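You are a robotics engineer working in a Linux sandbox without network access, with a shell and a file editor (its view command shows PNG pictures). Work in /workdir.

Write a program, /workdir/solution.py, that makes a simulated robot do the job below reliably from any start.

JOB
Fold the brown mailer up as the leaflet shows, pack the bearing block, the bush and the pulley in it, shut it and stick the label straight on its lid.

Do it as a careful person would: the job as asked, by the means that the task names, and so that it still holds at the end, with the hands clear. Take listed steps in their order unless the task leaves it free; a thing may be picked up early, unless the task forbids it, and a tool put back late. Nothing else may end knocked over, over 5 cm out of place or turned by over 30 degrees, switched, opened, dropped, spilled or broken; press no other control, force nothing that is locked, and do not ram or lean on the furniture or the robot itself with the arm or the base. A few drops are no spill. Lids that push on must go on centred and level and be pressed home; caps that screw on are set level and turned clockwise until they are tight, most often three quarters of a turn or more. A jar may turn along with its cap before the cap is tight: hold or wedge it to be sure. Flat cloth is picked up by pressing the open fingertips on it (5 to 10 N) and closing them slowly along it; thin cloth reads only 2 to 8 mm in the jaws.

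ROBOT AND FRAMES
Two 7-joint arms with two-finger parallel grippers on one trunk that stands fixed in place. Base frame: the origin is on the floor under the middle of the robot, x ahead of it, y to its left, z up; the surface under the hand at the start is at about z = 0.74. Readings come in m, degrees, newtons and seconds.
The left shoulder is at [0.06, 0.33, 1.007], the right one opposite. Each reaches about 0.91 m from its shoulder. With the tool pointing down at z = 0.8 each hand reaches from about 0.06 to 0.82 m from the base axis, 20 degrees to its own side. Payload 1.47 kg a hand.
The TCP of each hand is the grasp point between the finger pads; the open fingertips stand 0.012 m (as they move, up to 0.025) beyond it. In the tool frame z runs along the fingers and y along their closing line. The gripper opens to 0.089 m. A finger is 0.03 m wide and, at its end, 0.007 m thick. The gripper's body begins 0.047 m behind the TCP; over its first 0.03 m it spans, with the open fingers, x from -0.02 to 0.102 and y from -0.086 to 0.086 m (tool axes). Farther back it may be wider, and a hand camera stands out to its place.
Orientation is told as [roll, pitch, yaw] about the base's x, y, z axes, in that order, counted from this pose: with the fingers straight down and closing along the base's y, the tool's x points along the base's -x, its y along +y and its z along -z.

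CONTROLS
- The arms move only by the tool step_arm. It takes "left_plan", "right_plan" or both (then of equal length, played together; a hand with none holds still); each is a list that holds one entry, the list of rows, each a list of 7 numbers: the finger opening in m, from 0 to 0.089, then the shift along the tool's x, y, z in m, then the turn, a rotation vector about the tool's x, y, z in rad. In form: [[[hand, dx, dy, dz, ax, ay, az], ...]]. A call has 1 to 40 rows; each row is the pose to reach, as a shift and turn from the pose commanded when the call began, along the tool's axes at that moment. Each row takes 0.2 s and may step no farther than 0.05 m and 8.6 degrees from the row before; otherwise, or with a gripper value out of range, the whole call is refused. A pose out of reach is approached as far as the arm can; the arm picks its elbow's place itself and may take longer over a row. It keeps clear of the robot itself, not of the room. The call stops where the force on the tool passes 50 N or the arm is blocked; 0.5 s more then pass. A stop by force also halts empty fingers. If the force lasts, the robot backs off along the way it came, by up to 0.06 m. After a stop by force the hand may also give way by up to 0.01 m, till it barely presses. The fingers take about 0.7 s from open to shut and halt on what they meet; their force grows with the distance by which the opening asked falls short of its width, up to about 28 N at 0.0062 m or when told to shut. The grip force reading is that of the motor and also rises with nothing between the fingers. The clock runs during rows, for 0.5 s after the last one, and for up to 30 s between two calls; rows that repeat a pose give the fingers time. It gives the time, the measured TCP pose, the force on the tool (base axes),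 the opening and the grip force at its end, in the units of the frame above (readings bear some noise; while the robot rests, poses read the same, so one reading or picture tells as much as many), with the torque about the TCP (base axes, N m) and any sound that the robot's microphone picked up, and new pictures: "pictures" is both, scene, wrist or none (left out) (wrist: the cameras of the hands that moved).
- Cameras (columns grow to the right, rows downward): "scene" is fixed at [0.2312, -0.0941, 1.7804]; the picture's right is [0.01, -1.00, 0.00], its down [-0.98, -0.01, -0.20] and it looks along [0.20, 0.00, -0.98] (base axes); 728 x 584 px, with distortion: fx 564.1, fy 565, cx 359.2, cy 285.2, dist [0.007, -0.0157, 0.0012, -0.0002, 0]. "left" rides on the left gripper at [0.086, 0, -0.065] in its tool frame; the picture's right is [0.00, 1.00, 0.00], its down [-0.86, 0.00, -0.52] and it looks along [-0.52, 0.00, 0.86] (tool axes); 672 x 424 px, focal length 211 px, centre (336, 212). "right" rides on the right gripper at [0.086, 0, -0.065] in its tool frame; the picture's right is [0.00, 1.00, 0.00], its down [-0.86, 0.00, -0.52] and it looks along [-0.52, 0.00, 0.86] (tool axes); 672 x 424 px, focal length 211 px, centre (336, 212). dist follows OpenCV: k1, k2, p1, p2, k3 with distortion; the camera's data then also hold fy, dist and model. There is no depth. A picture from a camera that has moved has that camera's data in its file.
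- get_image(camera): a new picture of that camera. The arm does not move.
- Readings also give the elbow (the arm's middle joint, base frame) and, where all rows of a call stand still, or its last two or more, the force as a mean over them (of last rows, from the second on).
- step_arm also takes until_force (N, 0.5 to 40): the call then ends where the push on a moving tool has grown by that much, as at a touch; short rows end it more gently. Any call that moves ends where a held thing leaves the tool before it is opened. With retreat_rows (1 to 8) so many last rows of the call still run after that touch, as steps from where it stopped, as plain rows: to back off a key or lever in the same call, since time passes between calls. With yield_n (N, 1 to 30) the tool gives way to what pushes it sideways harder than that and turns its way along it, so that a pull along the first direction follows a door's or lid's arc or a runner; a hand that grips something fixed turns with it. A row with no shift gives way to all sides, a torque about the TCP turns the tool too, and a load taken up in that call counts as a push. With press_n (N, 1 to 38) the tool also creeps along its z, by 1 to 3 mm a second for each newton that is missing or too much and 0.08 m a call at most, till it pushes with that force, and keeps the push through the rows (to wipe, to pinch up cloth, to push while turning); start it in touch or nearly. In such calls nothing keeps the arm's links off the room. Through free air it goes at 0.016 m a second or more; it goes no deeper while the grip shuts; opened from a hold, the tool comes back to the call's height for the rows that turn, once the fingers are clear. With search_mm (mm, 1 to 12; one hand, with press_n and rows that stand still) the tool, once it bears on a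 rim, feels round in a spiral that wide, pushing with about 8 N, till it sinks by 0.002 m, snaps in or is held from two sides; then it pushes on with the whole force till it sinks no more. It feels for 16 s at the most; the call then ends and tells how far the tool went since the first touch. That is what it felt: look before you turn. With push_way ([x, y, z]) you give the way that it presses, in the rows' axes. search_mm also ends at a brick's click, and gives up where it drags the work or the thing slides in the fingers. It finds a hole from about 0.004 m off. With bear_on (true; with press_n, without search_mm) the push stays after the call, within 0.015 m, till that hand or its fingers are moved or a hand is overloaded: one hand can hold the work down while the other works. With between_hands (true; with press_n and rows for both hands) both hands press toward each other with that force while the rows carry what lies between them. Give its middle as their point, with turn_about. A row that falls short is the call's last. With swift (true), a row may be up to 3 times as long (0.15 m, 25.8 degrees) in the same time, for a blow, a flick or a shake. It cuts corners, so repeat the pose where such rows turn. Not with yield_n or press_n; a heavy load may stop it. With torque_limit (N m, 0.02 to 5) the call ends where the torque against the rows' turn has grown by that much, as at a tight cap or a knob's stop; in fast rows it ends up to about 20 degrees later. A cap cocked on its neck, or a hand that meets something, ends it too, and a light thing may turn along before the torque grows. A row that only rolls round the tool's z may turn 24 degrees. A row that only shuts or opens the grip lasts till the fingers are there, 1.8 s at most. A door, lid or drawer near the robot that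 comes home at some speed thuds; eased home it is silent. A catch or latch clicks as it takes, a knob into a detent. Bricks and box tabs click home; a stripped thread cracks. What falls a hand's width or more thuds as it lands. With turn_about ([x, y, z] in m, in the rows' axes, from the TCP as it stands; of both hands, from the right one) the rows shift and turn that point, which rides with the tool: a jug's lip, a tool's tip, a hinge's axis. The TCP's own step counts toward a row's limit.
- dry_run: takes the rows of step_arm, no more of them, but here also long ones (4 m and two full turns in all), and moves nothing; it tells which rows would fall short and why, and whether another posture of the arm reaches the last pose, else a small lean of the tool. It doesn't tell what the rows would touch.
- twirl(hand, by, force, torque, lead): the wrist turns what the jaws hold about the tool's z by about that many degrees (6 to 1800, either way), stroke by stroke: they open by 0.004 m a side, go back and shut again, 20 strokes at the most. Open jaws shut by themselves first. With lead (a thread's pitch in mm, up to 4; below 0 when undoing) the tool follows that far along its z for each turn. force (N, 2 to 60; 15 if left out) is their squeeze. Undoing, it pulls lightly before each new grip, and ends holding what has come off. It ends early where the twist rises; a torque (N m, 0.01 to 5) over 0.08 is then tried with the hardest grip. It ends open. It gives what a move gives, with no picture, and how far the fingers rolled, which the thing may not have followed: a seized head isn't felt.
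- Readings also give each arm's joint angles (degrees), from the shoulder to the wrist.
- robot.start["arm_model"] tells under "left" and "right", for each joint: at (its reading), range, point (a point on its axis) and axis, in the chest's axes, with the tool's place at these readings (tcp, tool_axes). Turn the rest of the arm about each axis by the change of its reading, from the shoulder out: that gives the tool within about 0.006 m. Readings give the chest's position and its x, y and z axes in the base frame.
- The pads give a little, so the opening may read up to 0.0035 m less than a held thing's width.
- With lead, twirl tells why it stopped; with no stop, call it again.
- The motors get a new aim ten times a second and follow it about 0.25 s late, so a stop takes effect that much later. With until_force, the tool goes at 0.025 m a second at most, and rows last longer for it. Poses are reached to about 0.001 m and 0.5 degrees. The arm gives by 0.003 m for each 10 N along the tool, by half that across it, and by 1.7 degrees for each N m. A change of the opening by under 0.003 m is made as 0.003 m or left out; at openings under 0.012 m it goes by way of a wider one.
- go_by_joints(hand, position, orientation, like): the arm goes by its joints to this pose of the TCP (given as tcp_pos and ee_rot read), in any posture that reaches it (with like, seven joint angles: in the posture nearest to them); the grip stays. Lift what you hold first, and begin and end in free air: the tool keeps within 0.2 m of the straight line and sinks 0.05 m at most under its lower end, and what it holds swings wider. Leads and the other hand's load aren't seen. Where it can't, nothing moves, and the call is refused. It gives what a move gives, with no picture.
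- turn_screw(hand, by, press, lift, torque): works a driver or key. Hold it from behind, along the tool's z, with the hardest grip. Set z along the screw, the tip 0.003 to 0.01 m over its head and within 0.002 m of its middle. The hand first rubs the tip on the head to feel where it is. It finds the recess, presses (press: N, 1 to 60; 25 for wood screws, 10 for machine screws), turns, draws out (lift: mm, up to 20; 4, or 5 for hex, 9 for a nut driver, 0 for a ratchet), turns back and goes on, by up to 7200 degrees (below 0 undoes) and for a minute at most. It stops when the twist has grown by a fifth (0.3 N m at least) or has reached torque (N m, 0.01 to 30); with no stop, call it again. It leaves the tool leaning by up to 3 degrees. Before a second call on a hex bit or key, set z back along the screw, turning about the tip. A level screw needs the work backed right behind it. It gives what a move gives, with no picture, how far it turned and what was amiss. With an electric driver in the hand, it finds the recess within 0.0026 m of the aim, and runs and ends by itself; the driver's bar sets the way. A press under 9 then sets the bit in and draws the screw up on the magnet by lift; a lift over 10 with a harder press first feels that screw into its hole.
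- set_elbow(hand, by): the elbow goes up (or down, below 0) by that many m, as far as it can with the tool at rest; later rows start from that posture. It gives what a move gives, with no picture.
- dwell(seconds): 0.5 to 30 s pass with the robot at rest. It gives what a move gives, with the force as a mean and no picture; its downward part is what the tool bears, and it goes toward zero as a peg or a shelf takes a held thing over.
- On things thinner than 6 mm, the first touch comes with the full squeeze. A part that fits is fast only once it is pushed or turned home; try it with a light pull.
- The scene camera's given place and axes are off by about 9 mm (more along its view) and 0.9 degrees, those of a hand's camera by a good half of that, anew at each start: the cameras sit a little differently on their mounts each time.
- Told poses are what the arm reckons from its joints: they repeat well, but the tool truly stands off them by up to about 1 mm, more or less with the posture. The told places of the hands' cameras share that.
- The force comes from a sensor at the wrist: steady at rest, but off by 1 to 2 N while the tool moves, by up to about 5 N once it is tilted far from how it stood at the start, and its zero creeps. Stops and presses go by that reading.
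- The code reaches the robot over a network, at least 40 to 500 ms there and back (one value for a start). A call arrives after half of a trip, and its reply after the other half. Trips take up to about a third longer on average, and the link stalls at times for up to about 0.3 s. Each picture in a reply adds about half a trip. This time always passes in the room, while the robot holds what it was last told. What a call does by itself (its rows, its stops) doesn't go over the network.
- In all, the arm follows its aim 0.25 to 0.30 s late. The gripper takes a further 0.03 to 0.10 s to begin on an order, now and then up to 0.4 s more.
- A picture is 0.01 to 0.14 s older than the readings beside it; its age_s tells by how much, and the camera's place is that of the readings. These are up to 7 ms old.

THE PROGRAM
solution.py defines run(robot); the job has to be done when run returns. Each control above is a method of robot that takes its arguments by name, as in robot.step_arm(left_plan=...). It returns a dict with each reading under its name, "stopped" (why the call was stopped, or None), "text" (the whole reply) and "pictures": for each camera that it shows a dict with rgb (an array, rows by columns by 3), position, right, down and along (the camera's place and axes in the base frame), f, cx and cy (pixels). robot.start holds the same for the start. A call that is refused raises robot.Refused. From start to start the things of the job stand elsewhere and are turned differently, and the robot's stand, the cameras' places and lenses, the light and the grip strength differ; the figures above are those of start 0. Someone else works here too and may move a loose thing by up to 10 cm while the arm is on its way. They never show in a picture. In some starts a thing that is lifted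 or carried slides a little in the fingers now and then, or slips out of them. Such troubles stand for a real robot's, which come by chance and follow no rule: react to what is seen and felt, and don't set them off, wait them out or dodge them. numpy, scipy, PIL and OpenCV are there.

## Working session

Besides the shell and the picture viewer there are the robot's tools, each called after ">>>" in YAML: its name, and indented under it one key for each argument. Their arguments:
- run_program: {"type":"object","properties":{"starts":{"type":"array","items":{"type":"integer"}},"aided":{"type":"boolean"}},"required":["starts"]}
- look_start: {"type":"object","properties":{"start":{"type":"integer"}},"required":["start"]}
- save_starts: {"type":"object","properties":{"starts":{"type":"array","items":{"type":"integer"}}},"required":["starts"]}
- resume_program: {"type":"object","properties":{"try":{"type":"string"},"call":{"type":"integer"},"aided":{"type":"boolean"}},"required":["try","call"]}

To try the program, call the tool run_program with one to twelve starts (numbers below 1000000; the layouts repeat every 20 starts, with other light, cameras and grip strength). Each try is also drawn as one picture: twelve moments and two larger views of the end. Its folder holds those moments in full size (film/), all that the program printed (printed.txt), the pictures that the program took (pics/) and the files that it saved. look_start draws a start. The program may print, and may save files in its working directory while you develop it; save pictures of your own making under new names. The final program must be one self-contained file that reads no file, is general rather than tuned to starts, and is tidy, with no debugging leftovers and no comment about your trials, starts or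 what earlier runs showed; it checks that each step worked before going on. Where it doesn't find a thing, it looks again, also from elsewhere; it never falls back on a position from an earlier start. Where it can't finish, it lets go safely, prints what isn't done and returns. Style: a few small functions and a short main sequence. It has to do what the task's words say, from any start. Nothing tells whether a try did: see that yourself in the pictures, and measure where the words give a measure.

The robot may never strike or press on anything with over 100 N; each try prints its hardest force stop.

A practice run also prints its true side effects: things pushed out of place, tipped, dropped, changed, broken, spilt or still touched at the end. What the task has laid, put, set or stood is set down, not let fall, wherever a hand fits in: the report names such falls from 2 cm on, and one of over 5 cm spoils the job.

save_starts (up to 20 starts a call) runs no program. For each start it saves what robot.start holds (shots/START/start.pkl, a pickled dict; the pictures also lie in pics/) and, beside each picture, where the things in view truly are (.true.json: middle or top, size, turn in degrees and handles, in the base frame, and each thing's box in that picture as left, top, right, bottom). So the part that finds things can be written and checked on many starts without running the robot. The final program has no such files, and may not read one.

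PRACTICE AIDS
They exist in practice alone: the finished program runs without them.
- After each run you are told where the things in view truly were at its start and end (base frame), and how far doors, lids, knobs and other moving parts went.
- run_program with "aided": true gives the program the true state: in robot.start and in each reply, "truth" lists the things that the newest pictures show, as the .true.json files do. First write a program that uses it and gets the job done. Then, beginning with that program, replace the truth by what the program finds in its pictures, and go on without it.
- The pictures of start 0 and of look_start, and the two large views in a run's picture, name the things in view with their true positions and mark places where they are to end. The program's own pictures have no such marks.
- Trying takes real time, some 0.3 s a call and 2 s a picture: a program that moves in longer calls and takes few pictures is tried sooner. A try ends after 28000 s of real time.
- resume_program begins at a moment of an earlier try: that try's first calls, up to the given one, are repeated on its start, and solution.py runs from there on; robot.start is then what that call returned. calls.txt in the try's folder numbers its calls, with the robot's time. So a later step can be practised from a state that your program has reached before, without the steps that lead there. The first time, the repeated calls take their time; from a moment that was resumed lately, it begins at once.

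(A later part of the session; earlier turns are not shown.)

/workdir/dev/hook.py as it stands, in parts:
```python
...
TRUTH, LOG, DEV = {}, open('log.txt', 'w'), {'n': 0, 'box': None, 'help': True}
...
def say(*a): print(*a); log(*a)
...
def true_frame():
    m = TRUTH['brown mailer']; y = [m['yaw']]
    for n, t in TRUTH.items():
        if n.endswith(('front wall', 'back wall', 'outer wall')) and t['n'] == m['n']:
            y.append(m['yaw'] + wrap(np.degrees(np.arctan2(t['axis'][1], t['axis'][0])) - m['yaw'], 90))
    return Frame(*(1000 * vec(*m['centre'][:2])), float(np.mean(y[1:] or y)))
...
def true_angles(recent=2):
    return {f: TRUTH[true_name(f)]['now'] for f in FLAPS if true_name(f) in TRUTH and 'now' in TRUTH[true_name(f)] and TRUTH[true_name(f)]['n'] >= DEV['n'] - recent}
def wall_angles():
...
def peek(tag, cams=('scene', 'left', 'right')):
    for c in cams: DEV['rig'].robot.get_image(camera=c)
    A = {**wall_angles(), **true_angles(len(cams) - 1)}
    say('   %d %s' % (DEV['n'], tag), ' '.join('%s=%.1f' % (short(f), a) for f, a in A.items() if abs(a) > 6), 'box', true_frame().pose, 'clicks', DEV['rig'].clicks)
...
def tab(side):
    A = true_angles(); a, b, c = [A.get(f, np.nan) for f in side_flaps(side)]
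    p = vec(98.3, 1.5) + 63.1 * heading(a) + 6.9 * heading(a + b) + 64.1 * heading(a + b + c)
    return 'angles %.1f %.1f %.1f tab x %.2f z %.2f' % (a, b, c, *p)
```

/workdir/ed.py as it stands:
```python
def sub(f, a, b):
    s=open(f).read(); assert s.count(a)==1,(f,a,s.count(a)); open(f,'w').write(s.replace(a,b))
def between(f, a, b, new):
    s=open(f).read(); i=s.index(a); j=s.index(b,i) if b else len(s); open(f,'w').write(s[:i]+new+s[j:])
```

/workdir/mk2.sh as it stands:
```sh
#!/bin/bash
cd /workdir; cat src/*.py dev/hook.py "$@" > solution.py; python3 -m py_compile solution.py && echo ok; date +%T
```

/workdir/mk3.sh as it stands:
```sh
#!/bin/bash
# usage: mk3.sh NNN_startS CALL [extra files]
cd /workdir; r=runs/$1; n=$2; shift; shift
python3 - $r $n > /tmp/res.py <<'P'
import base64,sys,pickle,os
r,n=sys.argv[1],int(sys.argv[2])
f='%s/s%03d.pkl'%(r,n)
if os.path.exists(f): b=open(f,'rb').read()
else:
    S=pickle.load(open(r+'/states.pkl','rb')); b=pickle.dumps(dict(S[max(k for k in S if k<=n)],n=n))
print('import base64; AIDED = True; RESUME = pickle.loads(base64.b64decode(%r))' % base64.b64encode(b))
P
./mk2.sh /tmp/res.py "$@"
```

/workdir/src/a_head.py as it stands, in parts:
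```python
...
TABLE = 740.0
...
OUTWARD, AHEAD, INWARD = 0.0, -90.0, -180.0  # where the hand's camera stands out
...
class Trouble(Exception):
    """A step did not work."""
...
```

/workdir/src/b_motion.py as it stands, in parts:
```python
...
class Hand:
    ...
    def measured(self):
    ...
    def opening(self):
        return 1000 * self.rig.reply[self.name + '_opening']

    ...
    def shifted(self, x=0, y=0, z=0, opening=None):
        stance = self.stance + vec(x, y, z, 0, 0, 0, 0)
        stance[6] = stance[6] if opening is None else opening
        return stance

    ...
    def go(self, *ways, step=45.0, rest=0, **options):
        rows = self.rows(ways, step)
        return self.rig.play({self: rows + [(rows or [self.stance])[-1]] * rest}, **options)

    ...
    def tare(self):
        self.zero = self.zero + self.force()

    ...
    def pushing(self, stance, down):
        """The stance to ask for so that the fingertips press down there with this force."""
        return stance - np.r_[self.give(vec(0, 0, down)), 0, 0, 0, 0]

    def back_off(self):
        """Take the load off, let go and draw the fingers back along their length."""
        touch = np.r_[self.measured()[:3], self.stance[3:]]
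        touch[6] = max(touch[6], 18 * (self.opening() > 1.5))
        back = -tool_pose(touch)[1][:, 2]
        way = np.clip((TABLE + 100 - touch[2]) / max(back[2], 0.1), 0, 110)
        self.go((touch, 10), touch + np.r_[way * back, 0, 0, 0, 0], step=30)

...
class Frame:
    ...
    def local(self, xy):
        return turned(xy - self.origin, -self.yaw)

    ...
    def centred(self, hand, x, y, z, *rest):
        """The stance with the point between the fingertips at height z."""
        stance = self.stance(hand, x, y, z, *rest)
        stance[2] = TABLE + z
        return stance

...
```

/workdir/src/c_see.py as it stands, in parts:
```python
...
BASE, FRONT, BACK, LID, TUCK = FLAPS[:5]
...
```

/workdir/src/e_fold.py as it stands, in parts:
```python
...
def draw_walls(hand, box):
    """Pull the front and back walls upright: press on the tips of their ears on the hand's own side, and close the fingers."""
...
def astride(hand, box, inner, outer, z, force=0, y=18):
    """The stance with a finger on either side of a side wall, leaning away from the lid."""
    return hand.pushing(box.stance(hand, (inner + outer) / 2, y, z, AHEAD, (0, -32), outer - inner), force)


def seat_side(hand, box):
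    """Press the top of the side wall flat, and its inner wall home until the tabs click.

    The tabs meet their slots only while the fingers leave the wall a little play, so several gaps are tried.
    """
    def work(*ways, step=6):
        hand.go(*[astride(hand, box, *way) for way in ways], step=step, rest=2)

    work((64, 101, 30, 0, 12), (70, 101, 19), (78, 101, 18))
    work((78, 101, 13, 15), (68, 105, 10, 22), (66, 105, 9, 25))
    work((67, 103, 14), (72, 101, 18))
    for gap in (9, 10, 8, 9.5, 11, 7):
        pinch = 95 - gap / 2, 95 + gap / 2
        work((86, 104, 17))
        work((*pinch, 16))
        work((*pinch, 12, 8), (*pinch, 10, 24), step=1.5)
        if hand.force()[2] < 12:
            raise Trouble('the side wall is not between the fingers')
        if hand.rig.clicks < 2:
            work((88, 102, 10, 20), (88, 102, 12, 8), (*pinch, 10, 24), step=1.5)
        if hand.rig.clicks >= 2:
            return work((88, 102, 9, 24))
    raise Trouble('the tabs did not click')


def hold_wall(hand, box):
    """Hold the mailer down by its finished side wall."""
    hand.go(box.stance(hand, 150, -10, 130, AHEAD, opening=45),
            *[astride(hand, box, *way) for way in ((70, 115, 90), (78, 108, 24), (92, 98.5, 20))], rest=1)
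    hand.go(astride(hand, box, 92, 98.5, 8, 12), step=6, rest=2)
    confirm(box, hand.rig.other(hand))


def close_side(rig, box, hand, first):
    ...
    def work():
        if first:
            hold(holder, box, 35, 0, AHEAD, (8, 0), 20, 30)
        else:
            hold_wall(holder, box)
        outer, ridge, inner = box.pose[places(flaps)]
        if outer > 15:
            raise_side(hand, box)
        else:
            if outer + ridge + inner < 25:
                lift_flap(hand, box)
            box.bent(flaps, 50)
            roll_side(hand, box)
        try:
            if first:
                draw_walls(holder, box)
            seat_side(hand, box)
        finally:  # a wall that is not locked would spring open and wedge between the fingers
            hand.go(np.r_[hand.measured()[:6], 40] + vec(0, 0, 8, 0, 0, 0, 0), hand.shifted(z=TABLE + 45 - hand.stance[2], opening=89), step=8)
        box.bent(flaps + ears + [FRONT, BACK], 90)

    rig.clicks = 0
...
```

>>> resume_program:
  try: "108_start27"
  call: 206
  aided: true

```text
start 27: the program ran to its end; ended at 416 s after 19 calls; force stops 0; side effects: ship box right side is still touched; ship box right roll is still touched; picture: runs/109_start27/film.png
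truly, at the start (base frame, m): brown mailer middle [0.413, 0.144, 0.741], turned -58.0 degrees; bearing block middle [0.47, 0.55, 0.748], turned -89.0 degrees; brown mailer inside top [0.416, 0.146, 0.743], turned -58.0 degrees; bush middle [0.34, 0.58, 0.748], turned -97.0 degrees; pulley middle [0.451, 0.467, 0.748], turned 1.0 degrees; label middle [0.407, -0.296, 0.815], turned -68.0 degrees; brown mailer right outer wall middle [0.482, 0.033, 0.741], turned to -0.0 degrees (shut 90.0, open 0.0); brown mailer right wall top middle [0.5, 0.004, 0.741], turned to 0.0 degrees (shut 90.0, open 0.0); brown mailer right front ear middle [0.404, -0.002, 0.741], turned to -0.0 degrees (shut 90.0, open 0.0); brown mailer right inner wall middle [0.518, -0.025, 0.741], turned to 0.0 degrees (shut 90.0, open 0.0); brown mailer right back ear middle [0.547, 0.087, 0.741], turned to 0.0 degrees (shut 90.0, open 0.0); brown mailer front wall middle [0.34, 0.098, 0.741], turned to 0.0 degrees (shut 90.0, open 0.0); brown mailer back wall middle [0.485, 0.189, 0.741], turned to -0.0 degrees (shut 90.0, open 0.0); brown mailer right lid wing middle [0.615, 0.14, 0.741], turned to 0.0 degrees (shut 90.0, open 0.0); brown mailer left inner wall middle [0.307, 0.313, 0.741], turned to 0.0 degrees (shut 90.0, open 0.0); brown mailer lid middle [0.557, 0.233, 0.741], turned to -0.0 degrees (shut 90.0, open 0.0)
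truly, at the end (base frame, m): brown mailer middle [0.46, 0.124, 0.742], turned 90.0 degrees; bearing block middle [0.47, 0.55, 0.748], turned -89.0 degrees; brown mailer inside top [0.456, 0.124, 0.743], turned 90.0 degrees; bush middle [0.34, 0.58, 0.748], turned -97.0 degrees; pulley middle [0.451, 0.467, 0.748], turned 1.0 degrees; label middle [0.407, -0.296, 0.815], turned -68.0 degrees; brown mailer right inner wall middle [0.46, 0.215, 0.776], turned to 106.7 degrees (shut 90.0, open 0.0); brown mailer right outer wall middle [0.46, 0.222, 0.773], turned to 89.7 degrees (shut 90.0, open 0.0); brown mailer right wall top middle [0.46, 0.219, 0.806], turned to 72.3 degrees (shut 90.0, open 0.0); brown mailer right front ear middle [0.489, 0.219, 0.771], turned to 89.5 degrees (shut 90.0, open 0.0); brown mailer right back ear middle [0.43, 0.219, 0.771], turned to 89.5 degrees (shut 90.0, open 0.0); brown mailer left lid wing middle [0.406, 0.013, 0.857], turned to -1.5 degrees (shut 90.0, open 0.0); brown mailer left front ear middle [0.491, 0.025, 0.771], turned to 80.9 degrees (shut 90.0, open 0.0); brown mailer left back ear middle [0.431, 0.024, 0.772], turned to 79.3 degrees (shut 90.0, open 0.0); brown mailer right lid wing middle [0.405, 0.233, 0.857], turned to -1.3 degrees (shut 90.0, open 0.0); brown mailer left outer wall middle [0.461, -0.006, 0.742], turned to 0.6 degrees (shut 90.0, open 0.0)
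truly, parts that move: brown mailer right outer wall turns from 90 (shut) to 0 (open) degrees: -0 at the start, -0 to 90.3 on the way, 89.7 at the end; brown mailer right wall top turns from 90 (shut) to 0 (open) degrees: 0 at the start, 0 to 72.3 on the way, 72.3 at the end; brown mailer right front ear turns from 90 (shut) to 0 (open) degrees: -0 at the start, -0 to 89.8 on the way, 89.5 at the end; brown mailer right inner wall turns from 90 (shut) to 0 (open) degrees: 0 at the start, 0 to 118.1 on the way, 106.7 at the end; brown mailer right back ear turns from 90 (shut) to 0 (open) degrees: 0 at the start, 0 to 89.8 on the way, 89.5 at the end; brown mailer front wall turns from 90 (shut) to 0 (open) degrees: 0 at the start, 0 to 0 on the way, 0 at the end; brown mailer back wall turns from 90 (shut) to 0 (open) degrees: -0 at the start, -0 to -0 on the way, -0 at the end; brown mailer right lid wing turns from 90 (shut) to 0 (open) degrees: 0 at the start, -1.4 to 0 on the way, -1.3 at the end
208 (15, 10, 20, 5.5) x 98.4 z 18.0 op 14.8 grip 0.1 F [ 0.2  0.5 22.9] angles 89.8 70.9 108.1 tab x 90.67 z 2.79 0
210 (15, 10, 22, 5.5) x 98.3 z 17.5 op 14.8 grip 0.1 F [-1.6  0.8 25.5] angles 89.8 71.3 107.7 tab x 90.65 z 2.75 0
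212 (15, 10, 24, 5.5) x 98.1 z 17.8 op 14.8 grip 0.0 F [-0.1 -0.1 26.1] angles 89.7 71.5 107.6 tab x 90.76 z 2.74 0
214 (15, 10, 26, 5.5) x 98.0 z 17.5 op 14.8 grip 0.1 F [-0.6  0.2 27.3] angles 89.7 71.6 107.4 tab x 90.64 z 2.73 0
216 (15, 10, 28, 5.5) x 98.2 z 17.1 op 14.8 grip 0.1 F [-0.4 -0.1 29.4] angles 89.7 71.8 107.2 tab x 90.63 z 2.71 0
218 (15, 10, 30, 5.5) x 98.1 z 16.9 op 14.8 grip 0.0 F [-0.9 -0.  31.1] angles 89.7 72.0 107.0 tab x 90.63 z 2.68 0
220 (15, 10, 32, 5.5) x 98.0 z 16.7 op 14.8 grip 0.1 F [ 0.6 -0.5 32.4] angles 89.7 72.1 106.9 tab x 90.62 z 2.67 0
222 (15, 10, 34, 5.5) x 97.8 z 16.2 op 14.8 grip 0.0 F [ 0.9  0.1 34.4] angles 89.7 72.3 106.7 tab x 90.61 z 2.65 0
   225 end fw=91.4 bw=92.5 feR=80.9 feL=89.5 beR=79.3 beL=89.5 owL=89.7 rL=72.3 iwL=106.7 box [460.  124.   90.6] clicks 0
steps  end@225
label [-419.4   57.2] yaw 21 [0.815, 0.816]
```

```bash
cd /workdir && cat > dev/x14.py <<'E'
def experiment(rig, box, parts, label, edge):
    hand, holder = rig.left, rig.right
    def stance(gap, z, force=0, tilt=0):
        s = box.centred(hand, 95 + 0.73 * tilt, 18, z + 8, AHEAD, (-tilt, -32), gap)
        return hand.pushing(s, force)
    def show(tag):
        rig.robot.get_image(camera='left')
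        say(DEV['n'], tag, 'x %.1f z %.1f op %.1f grip %.1f F %s' % (box.local(hand.measured()[:2])[0], hand.measured()[2] - TABLE, hand.opening(), rig.reply['left_gripper_force'], hand.force()), tab(-1), rig.clicks)
    def work(*ways, step=6, shown=True):
        hand.go(*[stance(*way) for way in ways], step=step, rest=2)
        if shown: show(ways[-1])
    work((18, 15))
    peek('unpressed')
    holder.go(holder.shifted(z=6), step=2, rest=2); holder.go(holder.shifted(z=30), step=4, rest=2)
    show('released'); peek('released')
    work((9, 15))
    for force in (8, 14, 20, 25):
        work((9, 10, force), step=1.5)
        if rig.clicks: break
    peek('end')
E
./mk3.sh 101_start27 158 dev/x14.py
```

```text
ok
15:47:32
```

>>> resume_program:
  try: "101_start27"
  call: 158
  aided: true

```text
start 27: the program ran to its end; ended at 370 s after 24 calls; force stops 0; side effects: ship box right side is still touched; ship box right roll is still touched; ship box right inner is still touched; picture: runs/110_start27/film.png
truly, at the start (base frame, m): brown mailer middle [0.413, 0.144, 0.741], turned -58.0 degrees; bearing block middle [0.47, 0.55, 0.748], turned -89.0 degrees; brown mailer inside top [0.416, 0.146, 0.743], turned -58.0 degrees; bush middle [0.34, 0.58, 0.748], turned -97.0 degrees; pulley middle [0.451, 0.467, 0.748], turned 1.0 degrees; label middle [0.407, -0.296, 0.815], turned -68.0 degrees; brown mailer right outer wall middle [0.482, 0.033, 0.741], turned to -0.0 degrees (shut 90.0, open 0.0); brown mailer right wall top middle [0.5, 0.004, 0.741], turned to 0.0 degrees (shut 90.0, open 0.0); brown mailer right front ear middle [0.404, -0.002, 0.741], turned to -0.0 degrees (shut 90.0, open 0.0); brown mailer right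 inner wall middle [0.518, -0.025, 0.741], turned to 0.0 degrees (shut 90.0, open 0.0); brown mailer right back ear middle [0.547, 0.087, 0.741], turned to 0.0 degrees (shut 90.0, open 0.0); brown mailer front wall middle [0.34, 0.098, 0.741], turned to 0.0 degrees (shut 90.0, open 0.0); brown mailer back wall middle [0.485, 0.189, 0.741], turned to -0.0 degrees (shut 90.0, open 0.0); brown mailer right lid wing middle [0.615, 0.14, 0.741], turned to 0.0 degrees (shut 90.0, open 0.0); brown mailer left inner wall middle [0.307, 0.313, 0.741], turned to 0.0 degrees (shut 90.0, open 0.0); brown mailer lid middle [0.557, 0.233, 0.741], turned to -0.0 degrees (shut 90.0, open 0.0)
truly, at the end (base frame, m): brown mailer middle [0.462, 0.121, 0.742], turned 91.0 degrees; bearing block middle [0.47, 0.55, 0.748], turned -89.0 degrees; brown mailer inside top [0.458, 0.121, 0.743], turned 91.0 degrees; bush middle [0.34, 0.58, 0.748], turned -97.0 degrees; pulley middle [0.451, 0.467, 0.748], turned 1.0 degrees; label middle [0.407, -0.296, 0.815], turned -68.0 degrees; brown mailer right inner wall middle [0.46, 0.213, 0.774], turned to 92.1 degrees (shut 90.0, open 0.0); brown mailer right outer wall middle [0.46, 0.22, 0.773], turned to 89.7 degrees (shut 90.0, open 0.0); brown mailer right wall top middle [0.46, 0.217, 0.805], turned to 88.3 degrees (shut 90.0, open 0.0); brown mailer right front ear middle [0.49, 0.217, 0.772], turned to 89.5 degrees (shut 90.0, open 0.0); brown mailer right back ear middle [0.428, 0.216, 0.772], turned to 89.5 degrees (shut 90.0, open 0.0); brown mailer left lid wing middle [0.405, 0.01, 0.858], turned to -1.3 degrees (shut 90.0, open 0.0); brown mailer left front ear middle [0.494, 0.024, 0.773], turned to 81.1 degrees (shut 90.0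, open 0.0); brown mailer left back ear middle [0.432, 0.022, 0.773], turned to 79.4 degrees (shut 90.0, open 0.0); brown mailer right lid wing middle [0.4, 0.231, 0.857], turned to -1.4 degrees (shut 90.0, open 0.0); brown mailer left outer wall middle [0.464, -0.009, 0.742], turned to 0.0 degrees (shut 90.0, open 0.0)
truly, parts that move: brown mailer right outer wall turns from 90 (shut) to 0 (open) degrees: -0 at the start, -0 to 90.4 on the way, 89.7 at the end; brown mailer right wall top turns from 90 (shut) to 0 (open) degrees: 0 at the start, 0 to 88.3 on the way, 88.3 at the end; brown mailer right front ear turns from 90 (shut) to 0 (open) degrees: -0 at the start, -0 to 90 on the way, 89.5 at the end; brown mailer right inner wall turns from 90 (shut) to 0 (open) degrees: 0 at the start, 0 to 121 on the way, 92.1 at the end; brown mailer right back ear turns from 90 (shut) to 0 (open) degrees: 0 at the start, 0 to 90 on the way, 89.5 at the end; brown mailer front wall turns from 90 (shut) to 0 (open) degrees: 0 at the start, 0 to 90.6 on the way, 90.6 at the end; brown mailer back wall turns from 90 (shut) to 0 (open) degrees: -0 at the start, -0 to -0 on the way, -0 at the end; brown mailer right lid wing turns from 90 (shut) to 0 (open) degrees: 0 at the start, -1.4 to 0 on the way, -1.4 at the end
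160 (18, 15) x 94.7 z 22.8 op 17.6 grip 0.5 F [-0.5 -1.2  0.4] angles 90.0 62.6 110.4 tab x 84.36 z 4.15 0
   163 unpressed fw=92.7 bw=92.3 feR=84.7 feL=89.5 beR=83.5 beL=89.5 owL=90.0 rL=62.3 iwL=110.7 box [462.  123.   91.7] clicks 0
166 released x 95.0 z 23.0 op 18.0 grip 0.2 F [ 0.1 -0.3  0.5] angles 89.6 57.1 112.7 tab x 81.18 z 5.38 0
   169 released fw=90.6 bw=88.2 feR=81.1 feL=89.5 beR=79.4 beL=89.5 owL=89.6 rL=57.1 iwL=112.7 box [462.  126.   91.7] clicks 0
172 (9, 15) x 95.1 z 23.2 op 9.4 grip 11.0 F [-0.2 -0.3  0.5] angles 90.4 59.4 120.1 tab x 91.78 z 3.97 0
174 (9, 10, 8) x 94.9 z 22.7 op 9.4 grip 11.7 F [-3.   0.3 20.2] angles 90.4 61.2 118.5 tab x 91.90 z 3.78 0
176 (9, 10, 14) x 94.9 z 21.5 op 9.4 grip 12.5 F [-1.2  0.  23.4] angles 90.1 67.9 112.1 tab x 91.90 z 3.08 0
179 (9, 10, 20) x 94.7 z 17.0 op 9.7 grip 2.7 F [-2.4 -0.8 23.6] angles 89.7 88.3 92.1 tab x 91.85 z 0.74 2
   182 end fw=90.6 bw=87.9 feR=81.1 feL=89.5 beR=79.4 beL=89.5 owL=89.7 rL=88.3 iwL=92.1 box [462.  121.   91.1] clicks 2
steps  end@182
label [-415.8   63.3] yaw 21 [0.815, 0.816]
```

```bash
cd /workdir && cat ed.py && python3 - <<'E'
from ed import *
f='src/e_fold.py'
between(f,'def seat_side(','def hold_wall(','''def squeeze(hand, box, *ways, step=6):
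    hand.go(*[astride(hand, box, *way) for way in ways], step=step, rest=2)


def flatten_side(hand, box):
    """Press the top of the side wall down over the ears."""
    squeeze(hand, box, (64, 101, 30, 0, 12), (70, 101, 19), (78, 101, 18))
    squeeze(hand, box, (78, 101, 13, 15), (68, 105, 10, 20), (66, 105, 9, 22))
    squeeze(hand, box, (67, 103, 14), (72, 101, 18))


def seat_side(hand, box):
    """Press the inner wall home until its tabs click. They meet their slots only within a millimetre, so several gaps are tried."""
    for gap in (9, 10, 8, 9.5, 11, 7):
        pinch = 95 - gap / 2, 95 + gap / 2
        squeeze(hand, box, (84, 104, 19))
        squeeze(hand, box, (*pinch, 16))
        squeeze(hand, box, (*pinch, 12, 8), (*pinch, 10, 22), step=1.5)
        if hand.force()[2] < 12:
            raise Trouble('the side wall is not between the fingers')
        if hand.rig.clicks < 2:
            squeeze(hand, box, (88, 102, 10, 20), (88, 102, 12, 8), (*pinch, 10, 24), step=1.5)
        if hand.rig.clicks >= 2:
            return squeeze(hand, box, (88, 102, 9, 24))
    raise Trouble('the tabs did not click')


''')
sub(f,'''                draw_walls(holder, box)
            seat_side(hand, box)
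''','''                draw_walls(holder, box)
            flatten_side(hand, box)
            if first:
                holder.back_off()  # a wall that is drawn past upright gets under the side wall's top
            seat_side(hand, box)
''')
E
cat > dev/x12.py <<'E'
def experiment(rig, box, parts, label, edge):
    global RESUME
    RESUME = None
    def draw(hand, box):
        def stance(z, opening, lean=0, force=0):
            return hand.pushing(box.centred(hand, 98, 1, z, OUTWARD, (0, lean), opening), force)
        hand.back_off()
        hand.go(box.stance(hand, 170, -10, 130, AHEAD, opening=20), box.stance(hand, 170, -10, 130, OUTWARD, opening=46),
                stance(90, 46, -8), stance(70, 46, -3), rest=1)
        hand.tare()
        for way in ((61, 46, -3, 3), (59, 39, -4, 6), (57, 32, -5, 9), (55, 25, -6, 12)):
            hand.go(stance(*way), rest=2)
            peek('drawn %s z %.1f F %s' % (way, hand.measured()[2] - TABLE, hand.force()), ('scene', 'right'))
    globals()['draw_walls'] = draw
    S = globals()['seat_side']
    def seat(hand, box):
        peek('before seat'); S(hand, box)
    globals()['seat_side'] = seat
    try:
        close_side(rig, box, rig.left, first=True)
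        peek('first')
        close_side(rig, box, rig.right, first=False)
        peek('second')
    except Trouble as t: say(t)
E
./mk3.sh 099_start27 124 dev/x12.py
```

```text
def sub(f, a, b):
    s=open(f).read(); assert s.count(a)==1,(f,a,s.count(a)); open(f,'w').write(s.replace(a,b))
def between(f, a, b, new):
    s=open(f).read(); i=s.index(a); j=s.index(b,i) if b else len(s); open(f,'w').write(s[:i]+new+s[j:])
ok
15:49:24
```

>>> resume_program:
  try: "099_start27"
  call: 124
  aided: true

```text
start 27: the program ran to its end; ended at 554 s after 146 calls; force stops 0; side effects: none; picture: runs/111_start27/film.png
truly, at the start (base frame, m): brown mailer middle [0.413, 0.144, 0.741], turned -58.0 degrees; bearing block middle [0.47, 0.55, 0.748], turned -89.0 degrees; brown mailer inside top [0.416, 0.146, 0.743], turned -58.0 degrees; bush middle [0.34, 0.58, 0.748], turned -97.0 degrees; pulley middle [0.451, 0.467, 0.748], turned 1.0 degrees; label middle [0.407, -0.296, 0.815], turned -68.0 degrees; brown mailer right outer wall middle [0.482, 0.033, 0.741], turned to -0.0 degrees (shut 90.0, open 0.0); brown mailer right wall top middle [0.5, 0.004, 0.741], turned to 0.0 degrees (shut 90.0, open 0.0); brown mailer right front ear middle [0.404, -0.002, 0.741], turned to -0.0 degrees (shut 90.0, open 0.0); brown mailer right inner wall middle [0.518, -0.025, 0.741], turned to 0.0 degrees (shut 90.0, open 0.0); brown mailer right back ear middle [0.547, 0.087, 0.741], turned to 0.0 degrees (shut 90.0, open 0.0); brown mailer front wall middle [0.34, 0.098, 0.741], turned to 0.0 degrees (shut 90.0, open 0.0); brown mailer back wall middle [0.485, 0.189, 0.741], turned to -0.0 degrees (shut 90.0, open 0.0); brown mailer right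 lid wing middle [0.615, 0.14, 0.741], turned to 0.0 degrees (shut 90.0, open 0.0); brown mailer left inner wall middle [0.307, 0.313, 0.741], turned to 0.0 degrees (shut 90.0, open 0.0); brown mailer lid middle [0.557, 0.233, 0.741], turned to -0.0 degrees (shut 90.0, open 0.0)
truly, at the end (base frame, m): brown mailer middle [0.449, 0.127, 0.741], turned 89.0 degrees; bearing block middle [0.47, 0.55, 0.748], turned -89.0 degrees; brown mailer inside top [0.445, 0.127, 0.743], turned 89.0 degrees; bush middle [0.34, 0.58, 0.748], turned -97.0 degrees; pulley middle [0.451, 0.467, 0.748], turned 1.0 degrees; label middle [0.407, -0.296, 0.815], turned -68.0 degrees; brown mailer right lid wing middle [0.395, 0.238, 0.857], turned to 1.0 degrees (shut 90.0, open 0.0); brown mailer left lid wing middle [0.391, 0.017, 0.857], turned to -0.6 degrees (shut 90.0, open 0.0); brown mailer left wall top middle [0.447, 0.032, 0.805], turned to 86.9 degrees (shut 90.0, open 0.0); brown mailer right wall top middle [0.45, 0.222, 0.805], turned to 84.8 degrees (shut 90.0, open 0.0); brown mailer left outer wall middle [0.447, 0.028, 0.773], turned to 89.6 degrees (shut 90.0, open 0.0); brown mailer left front ear middle [0.478, 0.031, 0.772], turned to 89.5 degrees (shut 90.0, open 0.0); brown mailer right outer wall middle [0.45, 0.225, 0.773], turned to 89.6 degrees (shut 90.0, open 0.0); brown mailer left inner wall middle [0.447, 0.035, 0.774], turned to 92.5 degrees (shut 90.0, open 0.0); brown mailer right front ear middle [0.481, 0.221, 0.772], turned to 89.5 degrees (shut 90.0, open 0.0); brown mailer right inner wall middle [0.45, 0.218, 0.774], turned to 94.5 degrees (shut 90.0, open 0.0)
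truly, parts that move: brown mailer right outer wall turns from 90 (shut) to 0 (open) degrees: -0 at the start, -0 to 90.4 on the way, 89.6 at the end; brown mailer right wall top turns from 90 (shut) to 0 (open) degrees: 0 at the start, 0 to 87.4 on the way, 84.8 at the end; brown mailer right front ear turns from 90 (shut) to 0 (open) degrees: -0 at the start, -0 to 90.1 on the way, 89.5 at the end; brown mailer right inner wall turns from 90 (shut) to 0 (open) degrees: 0 at the start, 0 to 136.4 on the way, 94.5 at the end; brown mailer right back ear turns from 90 (shut) to 0 (open) degrees: 0 at the start, 0 to 90.1 on the way, 89.5 at the end; brown mailer front wall turns from 90 (shut) to 0 (open) degrees: 0 at the start, 0 to 91.1 on the way, 89.2 at the end; brown mailer back wall turns from 90 (shut) to 0 (open) degrees: -0 at the start, -0 to 89.2 on the way, 89.2 at the end; brown mailer right lid wing turns from 90 (shut) to 0 (open) degrees: 0 at the start, 0 to 1.3 on the way, 1 at the end
   147 drawn (61, 46, -3, 3) z 60.1 F [-0.7  0.3  2.3] fw=79.9 bw=78.4 feR=84.9 feL=89.1 beR=84.4 beL=89.0 owL=88.3 rL=10.2 iwL=121.2 box [465.  123.   91.1] clicks 0
   150 drawn (59, 39, -4, 6) z 57.6 F [ 0.2 -0.1  4.6] fw=84.0 bw=78.4 feR=84.9 feL=89.2 beR=84.5 beL=89.0 owL=88.3 rL=10.2 iwL=121.3 box [465.  123.   91.1] clicks 0
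   153 drawn (57, 32, -5, 9) z 53.8 F [0.4 0.3 5.6] fw=89.4 bw=83.7 feR=84.3 feL=89.3 beR=83.9 beL=89.2 owL=88.3 rL=10.2 iwL=121.3 box [465.  123.   91.1] clicks 0
   156 drawn (55, 25, -6, 12) z 51.3 F [1.2 0.  7.4] fw=91.5 bw=88.3 feR=83.4 feL=89.4 beR=82.8 beL=89.3 owL=88.3 rL=10.2 iwL=121.3 box [465.  123.   91.1] clicks 0
   163 before seat fw=90.1 bw=86.7 feR=82.9 feL=89.4 beR=82.8 beL=89.4 owL=89.0 rL=47.9 iwL=112.2 box [461.  121.   91.7] clicks 0
lock a side wall: the tabs did not click
   205 drawn (61, 46, -3, 3) z 59.5 F [-0.8  0.3  2.6] fw=85.9 bw=83.9 feR=81.3 feL=88.8 beR=82.8 beL=88.7 owL=85.6 rL=46.7 iwL=89.7 box [448.  128.   89.4] clicks 0
   208 drawn (59, 39, -4, 6) z 57.1 F [-0.5  0.   4.1] fw=90.4 bw=83.9 feR=81.7 feL=89.1 beR=82.9 beL=88.7 owL=85.5 rL=46.8 iwL=89.7 box [448.  128.   89.4] clicks 0
   211 drawn (57, 32, -5, 9) z 54.9 F [ 0.2 -0.1  6.3] fw=92.5 bw=87.3 feR=81.8 feL=89.3 beR=82.9 beL=88.9 owL=85.5 rL=46.9 iwL=89.7 box [448.  128.   89.4] clicks 0
   214 drawn (55, 25, -6, 12) z 52.0 F [-0.   0.3  9.4] fw=92.5 bw=90.5 feR=81.9 feL=89.3 beR=82.1 beL=89.2 owL=85.4 rL=46.9 iwL=89.7 box [448.  128.   89.4] clicks 0
   221 before seat fw=91.1 bw=87.4 feR=79.0 feL=89.4 beR=79.5 beL=89.3 owL=88.4 rL=56.2 iwL=101.5 box [448. 130.  90.] clicks 0
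   234 first fw=90.4 bw=88.5 feR=79.0 feL=89.5 beR=79.5 owL=89.6 rL=86.3 iwL=93.0 box [446.  130.   89.4] clicks 2
   257 before seat fw=88.1 bw=88.1 feR=89.3 feL=89.5 beR=89.3 beL=89.5 owR=88.4 owL=90.0 rR=62.7 rL=85.8 iwR=96.3 iwL=94.6 box [446.  129.   89.4] clicks 0
   270 second fw=90.3 feR=89.5 feL=89.5 owR=89.6 owL=89.6 rR=86.9 rL=84.8 iwR=92.5 iwL=94.5 box [449.  127.   88.9] clicks 2
steps sidwall@124 sidwall@234 end@270
label [-423.8   33.5] yaw 23 [0.815, 0.816]
```

```bash
cd /workdir && grep "squeeze\|close_side\|LOOK\|back_off" runs/111_start27/log.txt | cut -c1-150 | head -90
```

```text
125 t=289 hold<close_side r tip [35.1 -0. ] 16.6 err [ 0.1 -0.   0.2] F [-0.2 -0.2] -0.5 op 19.4 q3 10 q7 41 
126 t=290 hold<close_side r tip [34.9 -0.2] 5.1 err [-0.1 -0.2  0.3] F [-0.1 -0.1] 1.3 op 19.4 q3 9 q7 41 
129 t=294 LOOK confirm<hold [0.86]  at [465.  121.   90.6] tilt 0 err [ 0.6 -0.9  0.3] fw=78/78 bw=76/77 feR=84/86 feL=81/85 beR=85/84 beL=88/86
130 t=297 lift_flap<close_side l tip [240.2   1.2] 119.4 err [ 0.2  1.2 -0.6] F [0.  0.3] 0.5 op 24.1 q3 -13 q7 -3 
138 t=308 lift_flap<close_side l tip [248.5   0.6] 62.9 err [0.1 0.6 0.2] F [-0.3  0.9] 0.4 op 24.1 q3 -17 q7 -22 
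139 t=310 roll_side<close_side l tip [218.8   0.6] 12.0 err [-0.2  0.6 -0.1] F [0.  0.5] 0.4 op 36.4 q3 -14 q7 -40 
140 t=316 roll_side<close_side l tip [48.   0.9] 111.7 err [0.3 0.9 0.4] F [0.2 0.3] 2.1 op 36.4 q3 -4 q7 -7 
141 t=321 roll_side<close_side l tip [81.3  0.4] 37.8 err [0.  0.4 0.8] F [-0.5  0.9] 2.1 op 43.2 q3 -4 q7 17 
143 t=324 back_off<draw r tip [54.5  1.6] 100.2 err [-0.1  0.8  0.2] F [0.3 0.2] 0.1 op 19.4 q3 10 q7 40 
144 t=328 draw<close_side r tip [97.8  0.9] 70.4 err [-0.2 -0.1  0.4] F [0.4 0.2] 0.6 op 45.7 q3 1 q7 128 
145 t=330 draw<close_side r tip [98.6  1.8] 60.1 err [-0.2 -0.1  1.3] F [-0.3  0.7] 2.3 op 45.7 q3 1 q7 128 
148 t=331 draw<close_side r tip [98.8  1.9] 57.6 err [-0.7 -0.9  2.9] F [ 0.1 -0.2] 4.6 op 38.9 q3 2 q7 128 
151 t=333 draw<close_side r tip [99.2  2.8] 53.8 err [-1.  -0.9  3.4] F [-0.3 -0.4] 5.6 op 32.0 q3 2 q7 127 
154 t=334 draw<close_side r tip [99.9  2.2] 51.3 err [-1.1 -2.4  5. ] F [-0.  -1.2] 7.4 op 25.2 q3 2 q7 126 
157 t=338 squeeze<flatten_side l tip [88.  16.7] 28.4 err [-1.5 -1.3  2.5] F [-1.8 -2.3] 4.8 op 25.9 q3 -3 q7 9 
158 t=340 squeeze<flatten_side l tip [85.5 14.4] 18.6 err [-2.  -9.7 13.8] F [ 0.1 -1.3] 28.1 op 39.2 q3 -3 q7 9 
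159 t=342 squeeze<flatten_side l tip [87.1 18.3] 25.7 err [ 0.6  0.3 -0.2] F [1.7 0.6] 0.1 op 28.1 q3 -2 q7 9 
160 t=344 back_off<close_side r tip [100.2  -2.6] 100.2 err [-0.6  0.   0.2] F [-0.1 -0.1] 0.0 op 24.8 q3 2 q7 126 
164 t=347 squeeze<seat_side l tip [94.  17.7] 26.7 err [ 0.  -0.3 -0.2] F [-0.4  0.1] 0.5 op 22.7 q3 -3 q7 8 
165 t=348 squeeze<seat_side l tip [95.6 17.3] 26.2 err [ 0.6 -0.7  2.3] F [0.9 1.4] 6.3 op 10.8 q3 -3 q7 8 
166 t=352 squeeze<seat_side l tip [96.1 15.1] 18.2 err [-0.8 -9.  12.3] F [1.2 1.3] 27.3 op 10.1 q3 -3 q7 8 
167 t=356 squeeze<seat_side l tip [96.  14.9] 17.6 err [-1.  -9.7 12.6] F [ 1.4 -0.3] 27.1 op 10.1 q3 -3 q7 8 
168 t=358 squeeze<seat_side l tip [93.9 17.5] 26.6 err [-0.1 -0.5 -0.4] F [-0.5  0.3] 0.0 op 20.2 q3 -3 q7 8 
169 t=360 squeeze<seat_side l tip [95.  17.6] 24.0 err [ 0.  -0.4  0. ] F [-0.3  0.1] 0.3 op 10.4 q3 -3 q7 8 
170 t=364 squeeze<seat_side l tip [95.6 15.9] 17.7 err [-1.3 -8.2 11.8] F [0.8 1.4] 25.3 op 10.4 q3 -3 q7 8 
171 t=368 squeeze<seat_side l tip [95.2 15.6] 17.2 err [-1.8 -8.9 12.2] F [ 0.  -0.6] 26.7 op 11.2 q3 -3 q7 8 
172 t=371 squeeze<seat_side l tip [93.8 18. ] 27.2 err [-0.2 -0.   0.3] F [-0.5  0.3] 0.5 op 20.2 q3 -2 q7 8 
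173 t=372 squeeze<seat_side l tip [95.1 18.3] 23.8 err [ 0.1  0.3 -0.2] F [-0.5  0.3] 0.2 op 9.4 q3 -2 q7 8 
174 t=376 squeeze<seat_side l tip [95.  17.3] 19.3 err [-1.9 -6.8 13.4] F [-0.   1.8] 30.1 op 9.4 q3 -2 q7 8 
175 t=381 squeeze<seat_side l tip [96.  15.8] 17.1 err [-1.  -8.7 12.1] F [1.  0.6] 27.2 op 9.7 q3 -2 q7 8 
176 t=384 squeeze<seat_side l tip [93.8 18.2] 26.9 err [-0.2  0.2 -0. ] F [-0.3  0.4] 0.4 op 20.5 q3 -2 q7 8 
177 t=385 squeeze<seat_side l tip [94.9 17.8] 23.7 err [-0.1 -0.2 -0.2] F [-0.3  0.2] 0.5 op 9.7 q3 -2 q7 8 
178 t=389 squeeze<seat_side l tip [95.5 15.8] 17.4 err [-1.4 -8.3 11.5] F [0.2 1.6] 25.9 op 9.7 q3 -2 q7 8 
179 t=395 squeeze<seat_side l tip [95.6 16.1] 16.6 err [-1.4 -8.4 11.6] F [0.5 2.1] 25.9 op 9.7 q3 -2 q7 8 
180 t=397 squeeze<seat_side l tip [94.  18.2] 26.3 err [ 0.   0.2 -0.6] F [-0.2  0.4] 0.4 op 17.3 q3 -2 q7 8 
181 t=398 squeeze<seat_side l tip [95.7 17.5] 24.0 err [ 0.7 -0.5  0. ] F [-0.4 -0. ] 0.1 op 11.2 q3 -2 q7 8 
182 t=402 squeeze<seat_side l tip [95.7 16. ] 17.2 err [-1.1 -8.1 11.3] F [0.8 1.2] 25.0 op 11.5 q3 -2 q7 8 
183 t=407 squeeze<seat_side l tip [95.3 15.7] 16.2 err [-1.8 -8.8 11.2] F [-0.1 -1.2] 23.9 op 11.5 q3 -2 q7 8 
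184 t=409 squeeze<seat_side l tip [93.9 18. ] 26.6 err [-0.1  0.  -0.4] F [-0.4  0.1] 0.6 op 18.7 q3 -2 q7 8 
185 t=411 squeeze<seat_side l tip [95.4 17.9] 23.9 err [ 0.4 -0.1 -0.1] F [-0.5  0.7] 0.4 op 9.4 q3 -2 q7 8 
186 t=414 squeeze<seat_side l tip [95.5 17.1] 17.0 err [-1.4 -7.  11.1] F [-0.   1.8] 25.9 op 9.7 q3 -2 q7 8 
187 t=421 squeeze<seat_side l tip [95.6 17.1] 16.1 err [-1.5 -7.5 11.1] F [0.2 1.6] 24.4 op 9.7 q3 -2 q7 8 
188 t=423 close_side<experiment l tip [97.4 24.3] 45.7 err [ 0.4 -0.2  0.7] F [0.1 0.5] 0.4 op 88.9 q3 -2 q7 9 
189 t=424 back_off<stand_back l tip [98.  -9.9] 100.6 err [ 0.6 -0.3  0.6] F [-0.6  0.2] 0.5 op 88.9 q3 -2 q7 9 
192 t=428 LOOK inspect<close_side [0.67, 0.89]  at [449.  128.   89.4] tilt 0 err [ 0.2 -0.1 -0.3] fw=85/84 bw=84/84 feR=81/83 feL=79/85 beR=84/83 beL
193 t=434 hold<close_side r tip [34.6  0.3] 16.6 err [-0.4  0.3  0.3] F [-0.2 -0.2] -0.2 op 20.2 q3 12 q7 46 
194 t=435 hold<close_side r tip [35.  0.] 5.2 err [-0.   0.   0.3] F [-0.2  0. ] 0.6 op 20.2 q3 12 q7 46 
197 t=439 LOOK confirm<hold [0.58]  at [449.  128.   89.4] tilt 0 err [ 1.1 -0.7 -0.1] fw=85/84 bw=84/84 feR=79/83 feL=79/-99 beR=84/83 beL=87/86 owL=
198 t=444 raise_side<close_side l tip [165.3   0.2] 57.3 err [ 0.5  0.2 -0. ] F [ 0.6 -0.6] -0.7 op 75.2 q3 -29 q7 -59 
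199 t=449 raise_side<close_side l tip [81.3  0.5] 37.3 err [0.  0.5 0.3] F [ 0.3 -0.5] 0.3 op 42.5 q3 -17 q7 14 
201 t=452 back_off<draw r tip [55.7  0.9] 99.6 err [-0.1  0.  -0.4] F [0.  0.1] -0.0 op 20.2 q3 14 q7 44 
202 t=456 draw<close_side r tip [97.8  1.2] 69.4 err [-0.2  0.2 -0.6] F [0.  0.2] 0.2 op 45.7 q3 6 q7 133 
203 t=457 draw<close_side r tip [99.3  2.1] 59.5 err [0.5 0.3 0.7] F [-0.3  0.8] 2.6 op 45.7 q3 5 q7 133 
206 t=459 draw<close_side r tip [99.3  1.8] 57.1 err [-0.3 -0.8  2.4] F [-0.   0.5] 4.1 op 38.9 q3 6 q7 132 
209 t=460 draw<close_side r tip [99.2  2.1] 54.9 err [-1.1 -1.4  4.4] F [ 0.  -0.3] 6.3 op 32.0 q3 6 q7 132 
212 t=462 draw<close_side r tip [100.   2.] 52.0 err [-1.2 -2.3  5.6] F [-0.3  0. ] 9.4 op 25.2 q3 6 q7 131 
215 t=465 squeeze<flatten_side l tip [89.7 17.8] 26.1 err [ 0.2 -0.2  0.1] F [-1.4 -0.7] -0.7 op 22.7 q3 -15 q7 3 
216 t=468 squeeze<flatten_side l tip [88.7 15.4] 17.9 err [ 1.5 -8.6 12.5] F [3.4 2. ] 28.2 op 39.2 q3 -15 q7 3 
217 t=470 squeeze<flatten_side l tip [86.6 17.7] 26.2 err [ 0.1 -0.3  0.3] F [-1.2 -1. ] -0.4 op 29.5 q3 -15 q7 3 
218 t=471 back_off<close_side r tip [100.7  -3. ] 99.5 err [ 0.4  0.2 -0.5] F [-0.  0.] -0.2 op 24.8 q3 6 q7 131 
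222 t=473 squeeze<seat_side l tip [94.6 18. ] 26.9 err [ 0.6  0.  -0. ] F [-0.6 -1.2] -0.4 op 19.4 q3 -15 q7 3 
223 t=474 squeeze<seat_side l tip [94.8 17.6] 25.6 err [-0.2 -0.4  1.6] F [-1.4 -0.6] 3.5 op 9.7 q3 -15 q7 2 
225 t=479 squeeze<seat_side l tip [95.1 15.8] 17.4 err [-1.5 -8.1 11. ] F [-0.1 -0.7] 23.6 op 9.7 q3 -15 q7 3 heard: click, click
226 t=481 squeeze<seat_side l tip [94.5 15.2] 15.9 err [-2.3 -9.1 11.4] F [-1.3 -1.6] 25.7 op 14.4 q3 -15 q7 2 
227 t=483 close_side<experiment l tip [96.5 24.4] 44.8 err [-0.2  0.1 -0.2] F [-0.4 -1.3] -0.2 op 88.9 q3 -15 q7 3 
228 t=484 back_off<stand_back l tip [96.7 -9.8] 99.4 err [ 0.2  0.3 -0.6] F [-1.  -0.4] -0.4 op 88.9 q3 -15 q7 4 
231 t=488 LOOK inspect<close_side [0.87, 0.93]  at [446.  130.   89.4] tilt 0 err [-0.8  0.   0.3] fw=90/90 bw=87/89 feR=77/79 feL=89/90 beR=82/80 beL
235 t=494 hold_wall<close_side l tip [92.7 17. ] 31.9 err [-2.5 -1.   4. ] F [-2.1  1.5] 11.4 op 9.7 q3 -27 q7 -2 
236 t=496 hold_wall<close_side l tip [94.1 15.8] 18.8 err [-2.1 -5.4  9.2] F [-1.4  0.5] 23.7 op 9.7 q3 -27 q7 -2 
237 t=496 LOOK confirm<hold_wall [0.81]  at [446.  128.   89.4] tilt 0 err [ 0.6 -0.6 -0.1] fw=90/89 bw=88/88 feR=76/-99 beR=82/-99 rL=90/86 iwL=90/95
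238 t=500 lift_flap<close_side r tip [240.3   0.3] 120.2 err [0.3 0.3 0.2] F [-0.2  0.1] 0.4 op 23.8 q3 4 q7 30 
247 t=512 lift_flap<close_side r tip [249.   0.] 63.5 err [0.5 0.  0.8] F [0.1 0.4] 0.2 op 23.8 q3 2 q7 12 
248 t=514 roll_side<close_side r tip [219.4   0.2] 11.8 err [ 0.3  0.2 -0.4] F [-0.1  0.5] 0.4 op 36.0 q3 7 q7 -10 
249 t=520 roll_side<close_side r tip [47.7  0.8] 112.3 err [-0.   0.8  1. ] F [0.3 0.3] 1.5 op 36.0 q3 9 q7 27 
250 t=526 roll_side<close_side r tip [81.4  0.2] 38.1 err [0.2 0.2 1.1] F [-0.1  0.3] 1.9 op 43.2 q3 -2 q7 44 
251 t=529 squeeze<flatten_side r tip [86.9 16.5] 28.0 err [-2.6 -1.5  2.1] F [-4.4 -3.3] 2.9 op 24.5 q3 4 q7 30 
253 t=532 squeeze<flatten_side r tip [85.8 15.1] 17.4 err [-5.6 -8.6 16.1] F [-0.7  0.3] 27.9 op 37.1 q3 4 q7 30 
254 t=534 squeeze<flatten_side r tip [86.1 17.9] 25.8 err [-0.4 -0.1 -0.2] F [-0.2  0.1] 1.0 op 28.8 q3 5 q7 31 
258 t=536 squeeze<seat_side r tip [93.9 17.9] 26.4 err [-0.1 -0.1 -0.5] F [-0.7 -0.1] 0.7 op 18.7 q3 4 q7 30 
259 t=537 squeeze<seat_side r tip [95.1 18.1] 24.3 err [0.1 0.1 0.4] F [-0.3  0.3] 2.4 op 9.4 q3 4 q7 30 
260 t=542 squeeze<seat_side r tip [94.9 15.9] 17.0 err [-5.9 -7.8 14.5] F [-2.9 -1.1] 26.1 op 9.7 q3 4 q7 30 heard: click, click
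261 t=543 squeeze<seat_side r tip [94.5 15.7] 16.3 err [-6.7 -8.5 15.9] F [-2.3 -0.2] 27.9 op 13.7 q3 4 q7 30 
262 t=546 close_side<experiment r tip [101.6  24. ] 44.4 err [ 0.3 -0.2 -0.6] F [0.2 0.2] 1.2 op 88.9 q3 5 q7 30 
263 t=547 back_off<stand_back r tip [101.6 -10.6] 98.7 err [ 0.   0.2 -1.3] F [0.6 0.5] 0.8 op 88.9 q3 4 q7 31 
264 t=549 back_off<stand_back l tip [ 95.3 -35.6] 99.5 err [ 0.  -0.5 -0.5] F [ 0.  -0.5] -0.2 op 17.6 q3 -26 q7 0 
267 t=552 LOOK inspect<close_side [0.85, 0.83]  at [449.  127.   88.9] tilt 0 err [ 0.4 -0.1  0.3] fw=90/90 bw=89/90 feR=82/90 beR=90/90 owR=89/90 rR=
```

```bash
cd /workdir && cat > dev/x14.py <<'E'
def experiment(rig, box, parts, label, edge):
    hand, holder = rig.left, rig.right
    def show(tag):
        for c in ('right', 'left'): rig.robot.get_image(camera=c)
        A = {**wall_angles(), **true_angles()}
        say(DEV['n'], tag, 'x %.1f z %.1f op %.1f grip %.1f F %s' % (box.local(hand.measured()[:2])[0], hand.measured()[2] - TABLE, hand.opening(), rig.reply['left_gripper_force'], hand.force()), tab(-1), 'fw %.1f bw %.1f' % (A.get(FRONT, 0), A.get(BACK, 0)), box.local(true_frame().origin), rig.clicks)
    def work(*ways, step=6, shown=True):
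        squeeze(hand, box, *ways, step=step)
        if shown: show(ways[-1])
    pinch = 90.5, 99.5
    work((84, 104, 19))
    work((*pinch, 16))
    work((*pinch, 12, 8), step=1.5)
    work((*pinch, 10, 14), step=1.5)
    work((*pinch, 10, 22), step=1.5)
    work((88, 102, 10, 20), step=1.5)
    work((88, 102, 12, 8), step=1.5)
    work((*pinch, 10, 24), step=1.5)
    work((84, 104, 19))
    work((*pinch, 16))
    work((*pinch, 12, 8), (*pinch, 10, 22), step=1.5)
    peek('end')
E
./mk3.sh 111_start27 163 dev/x14.py
```

```text
ok
15:56:37
```

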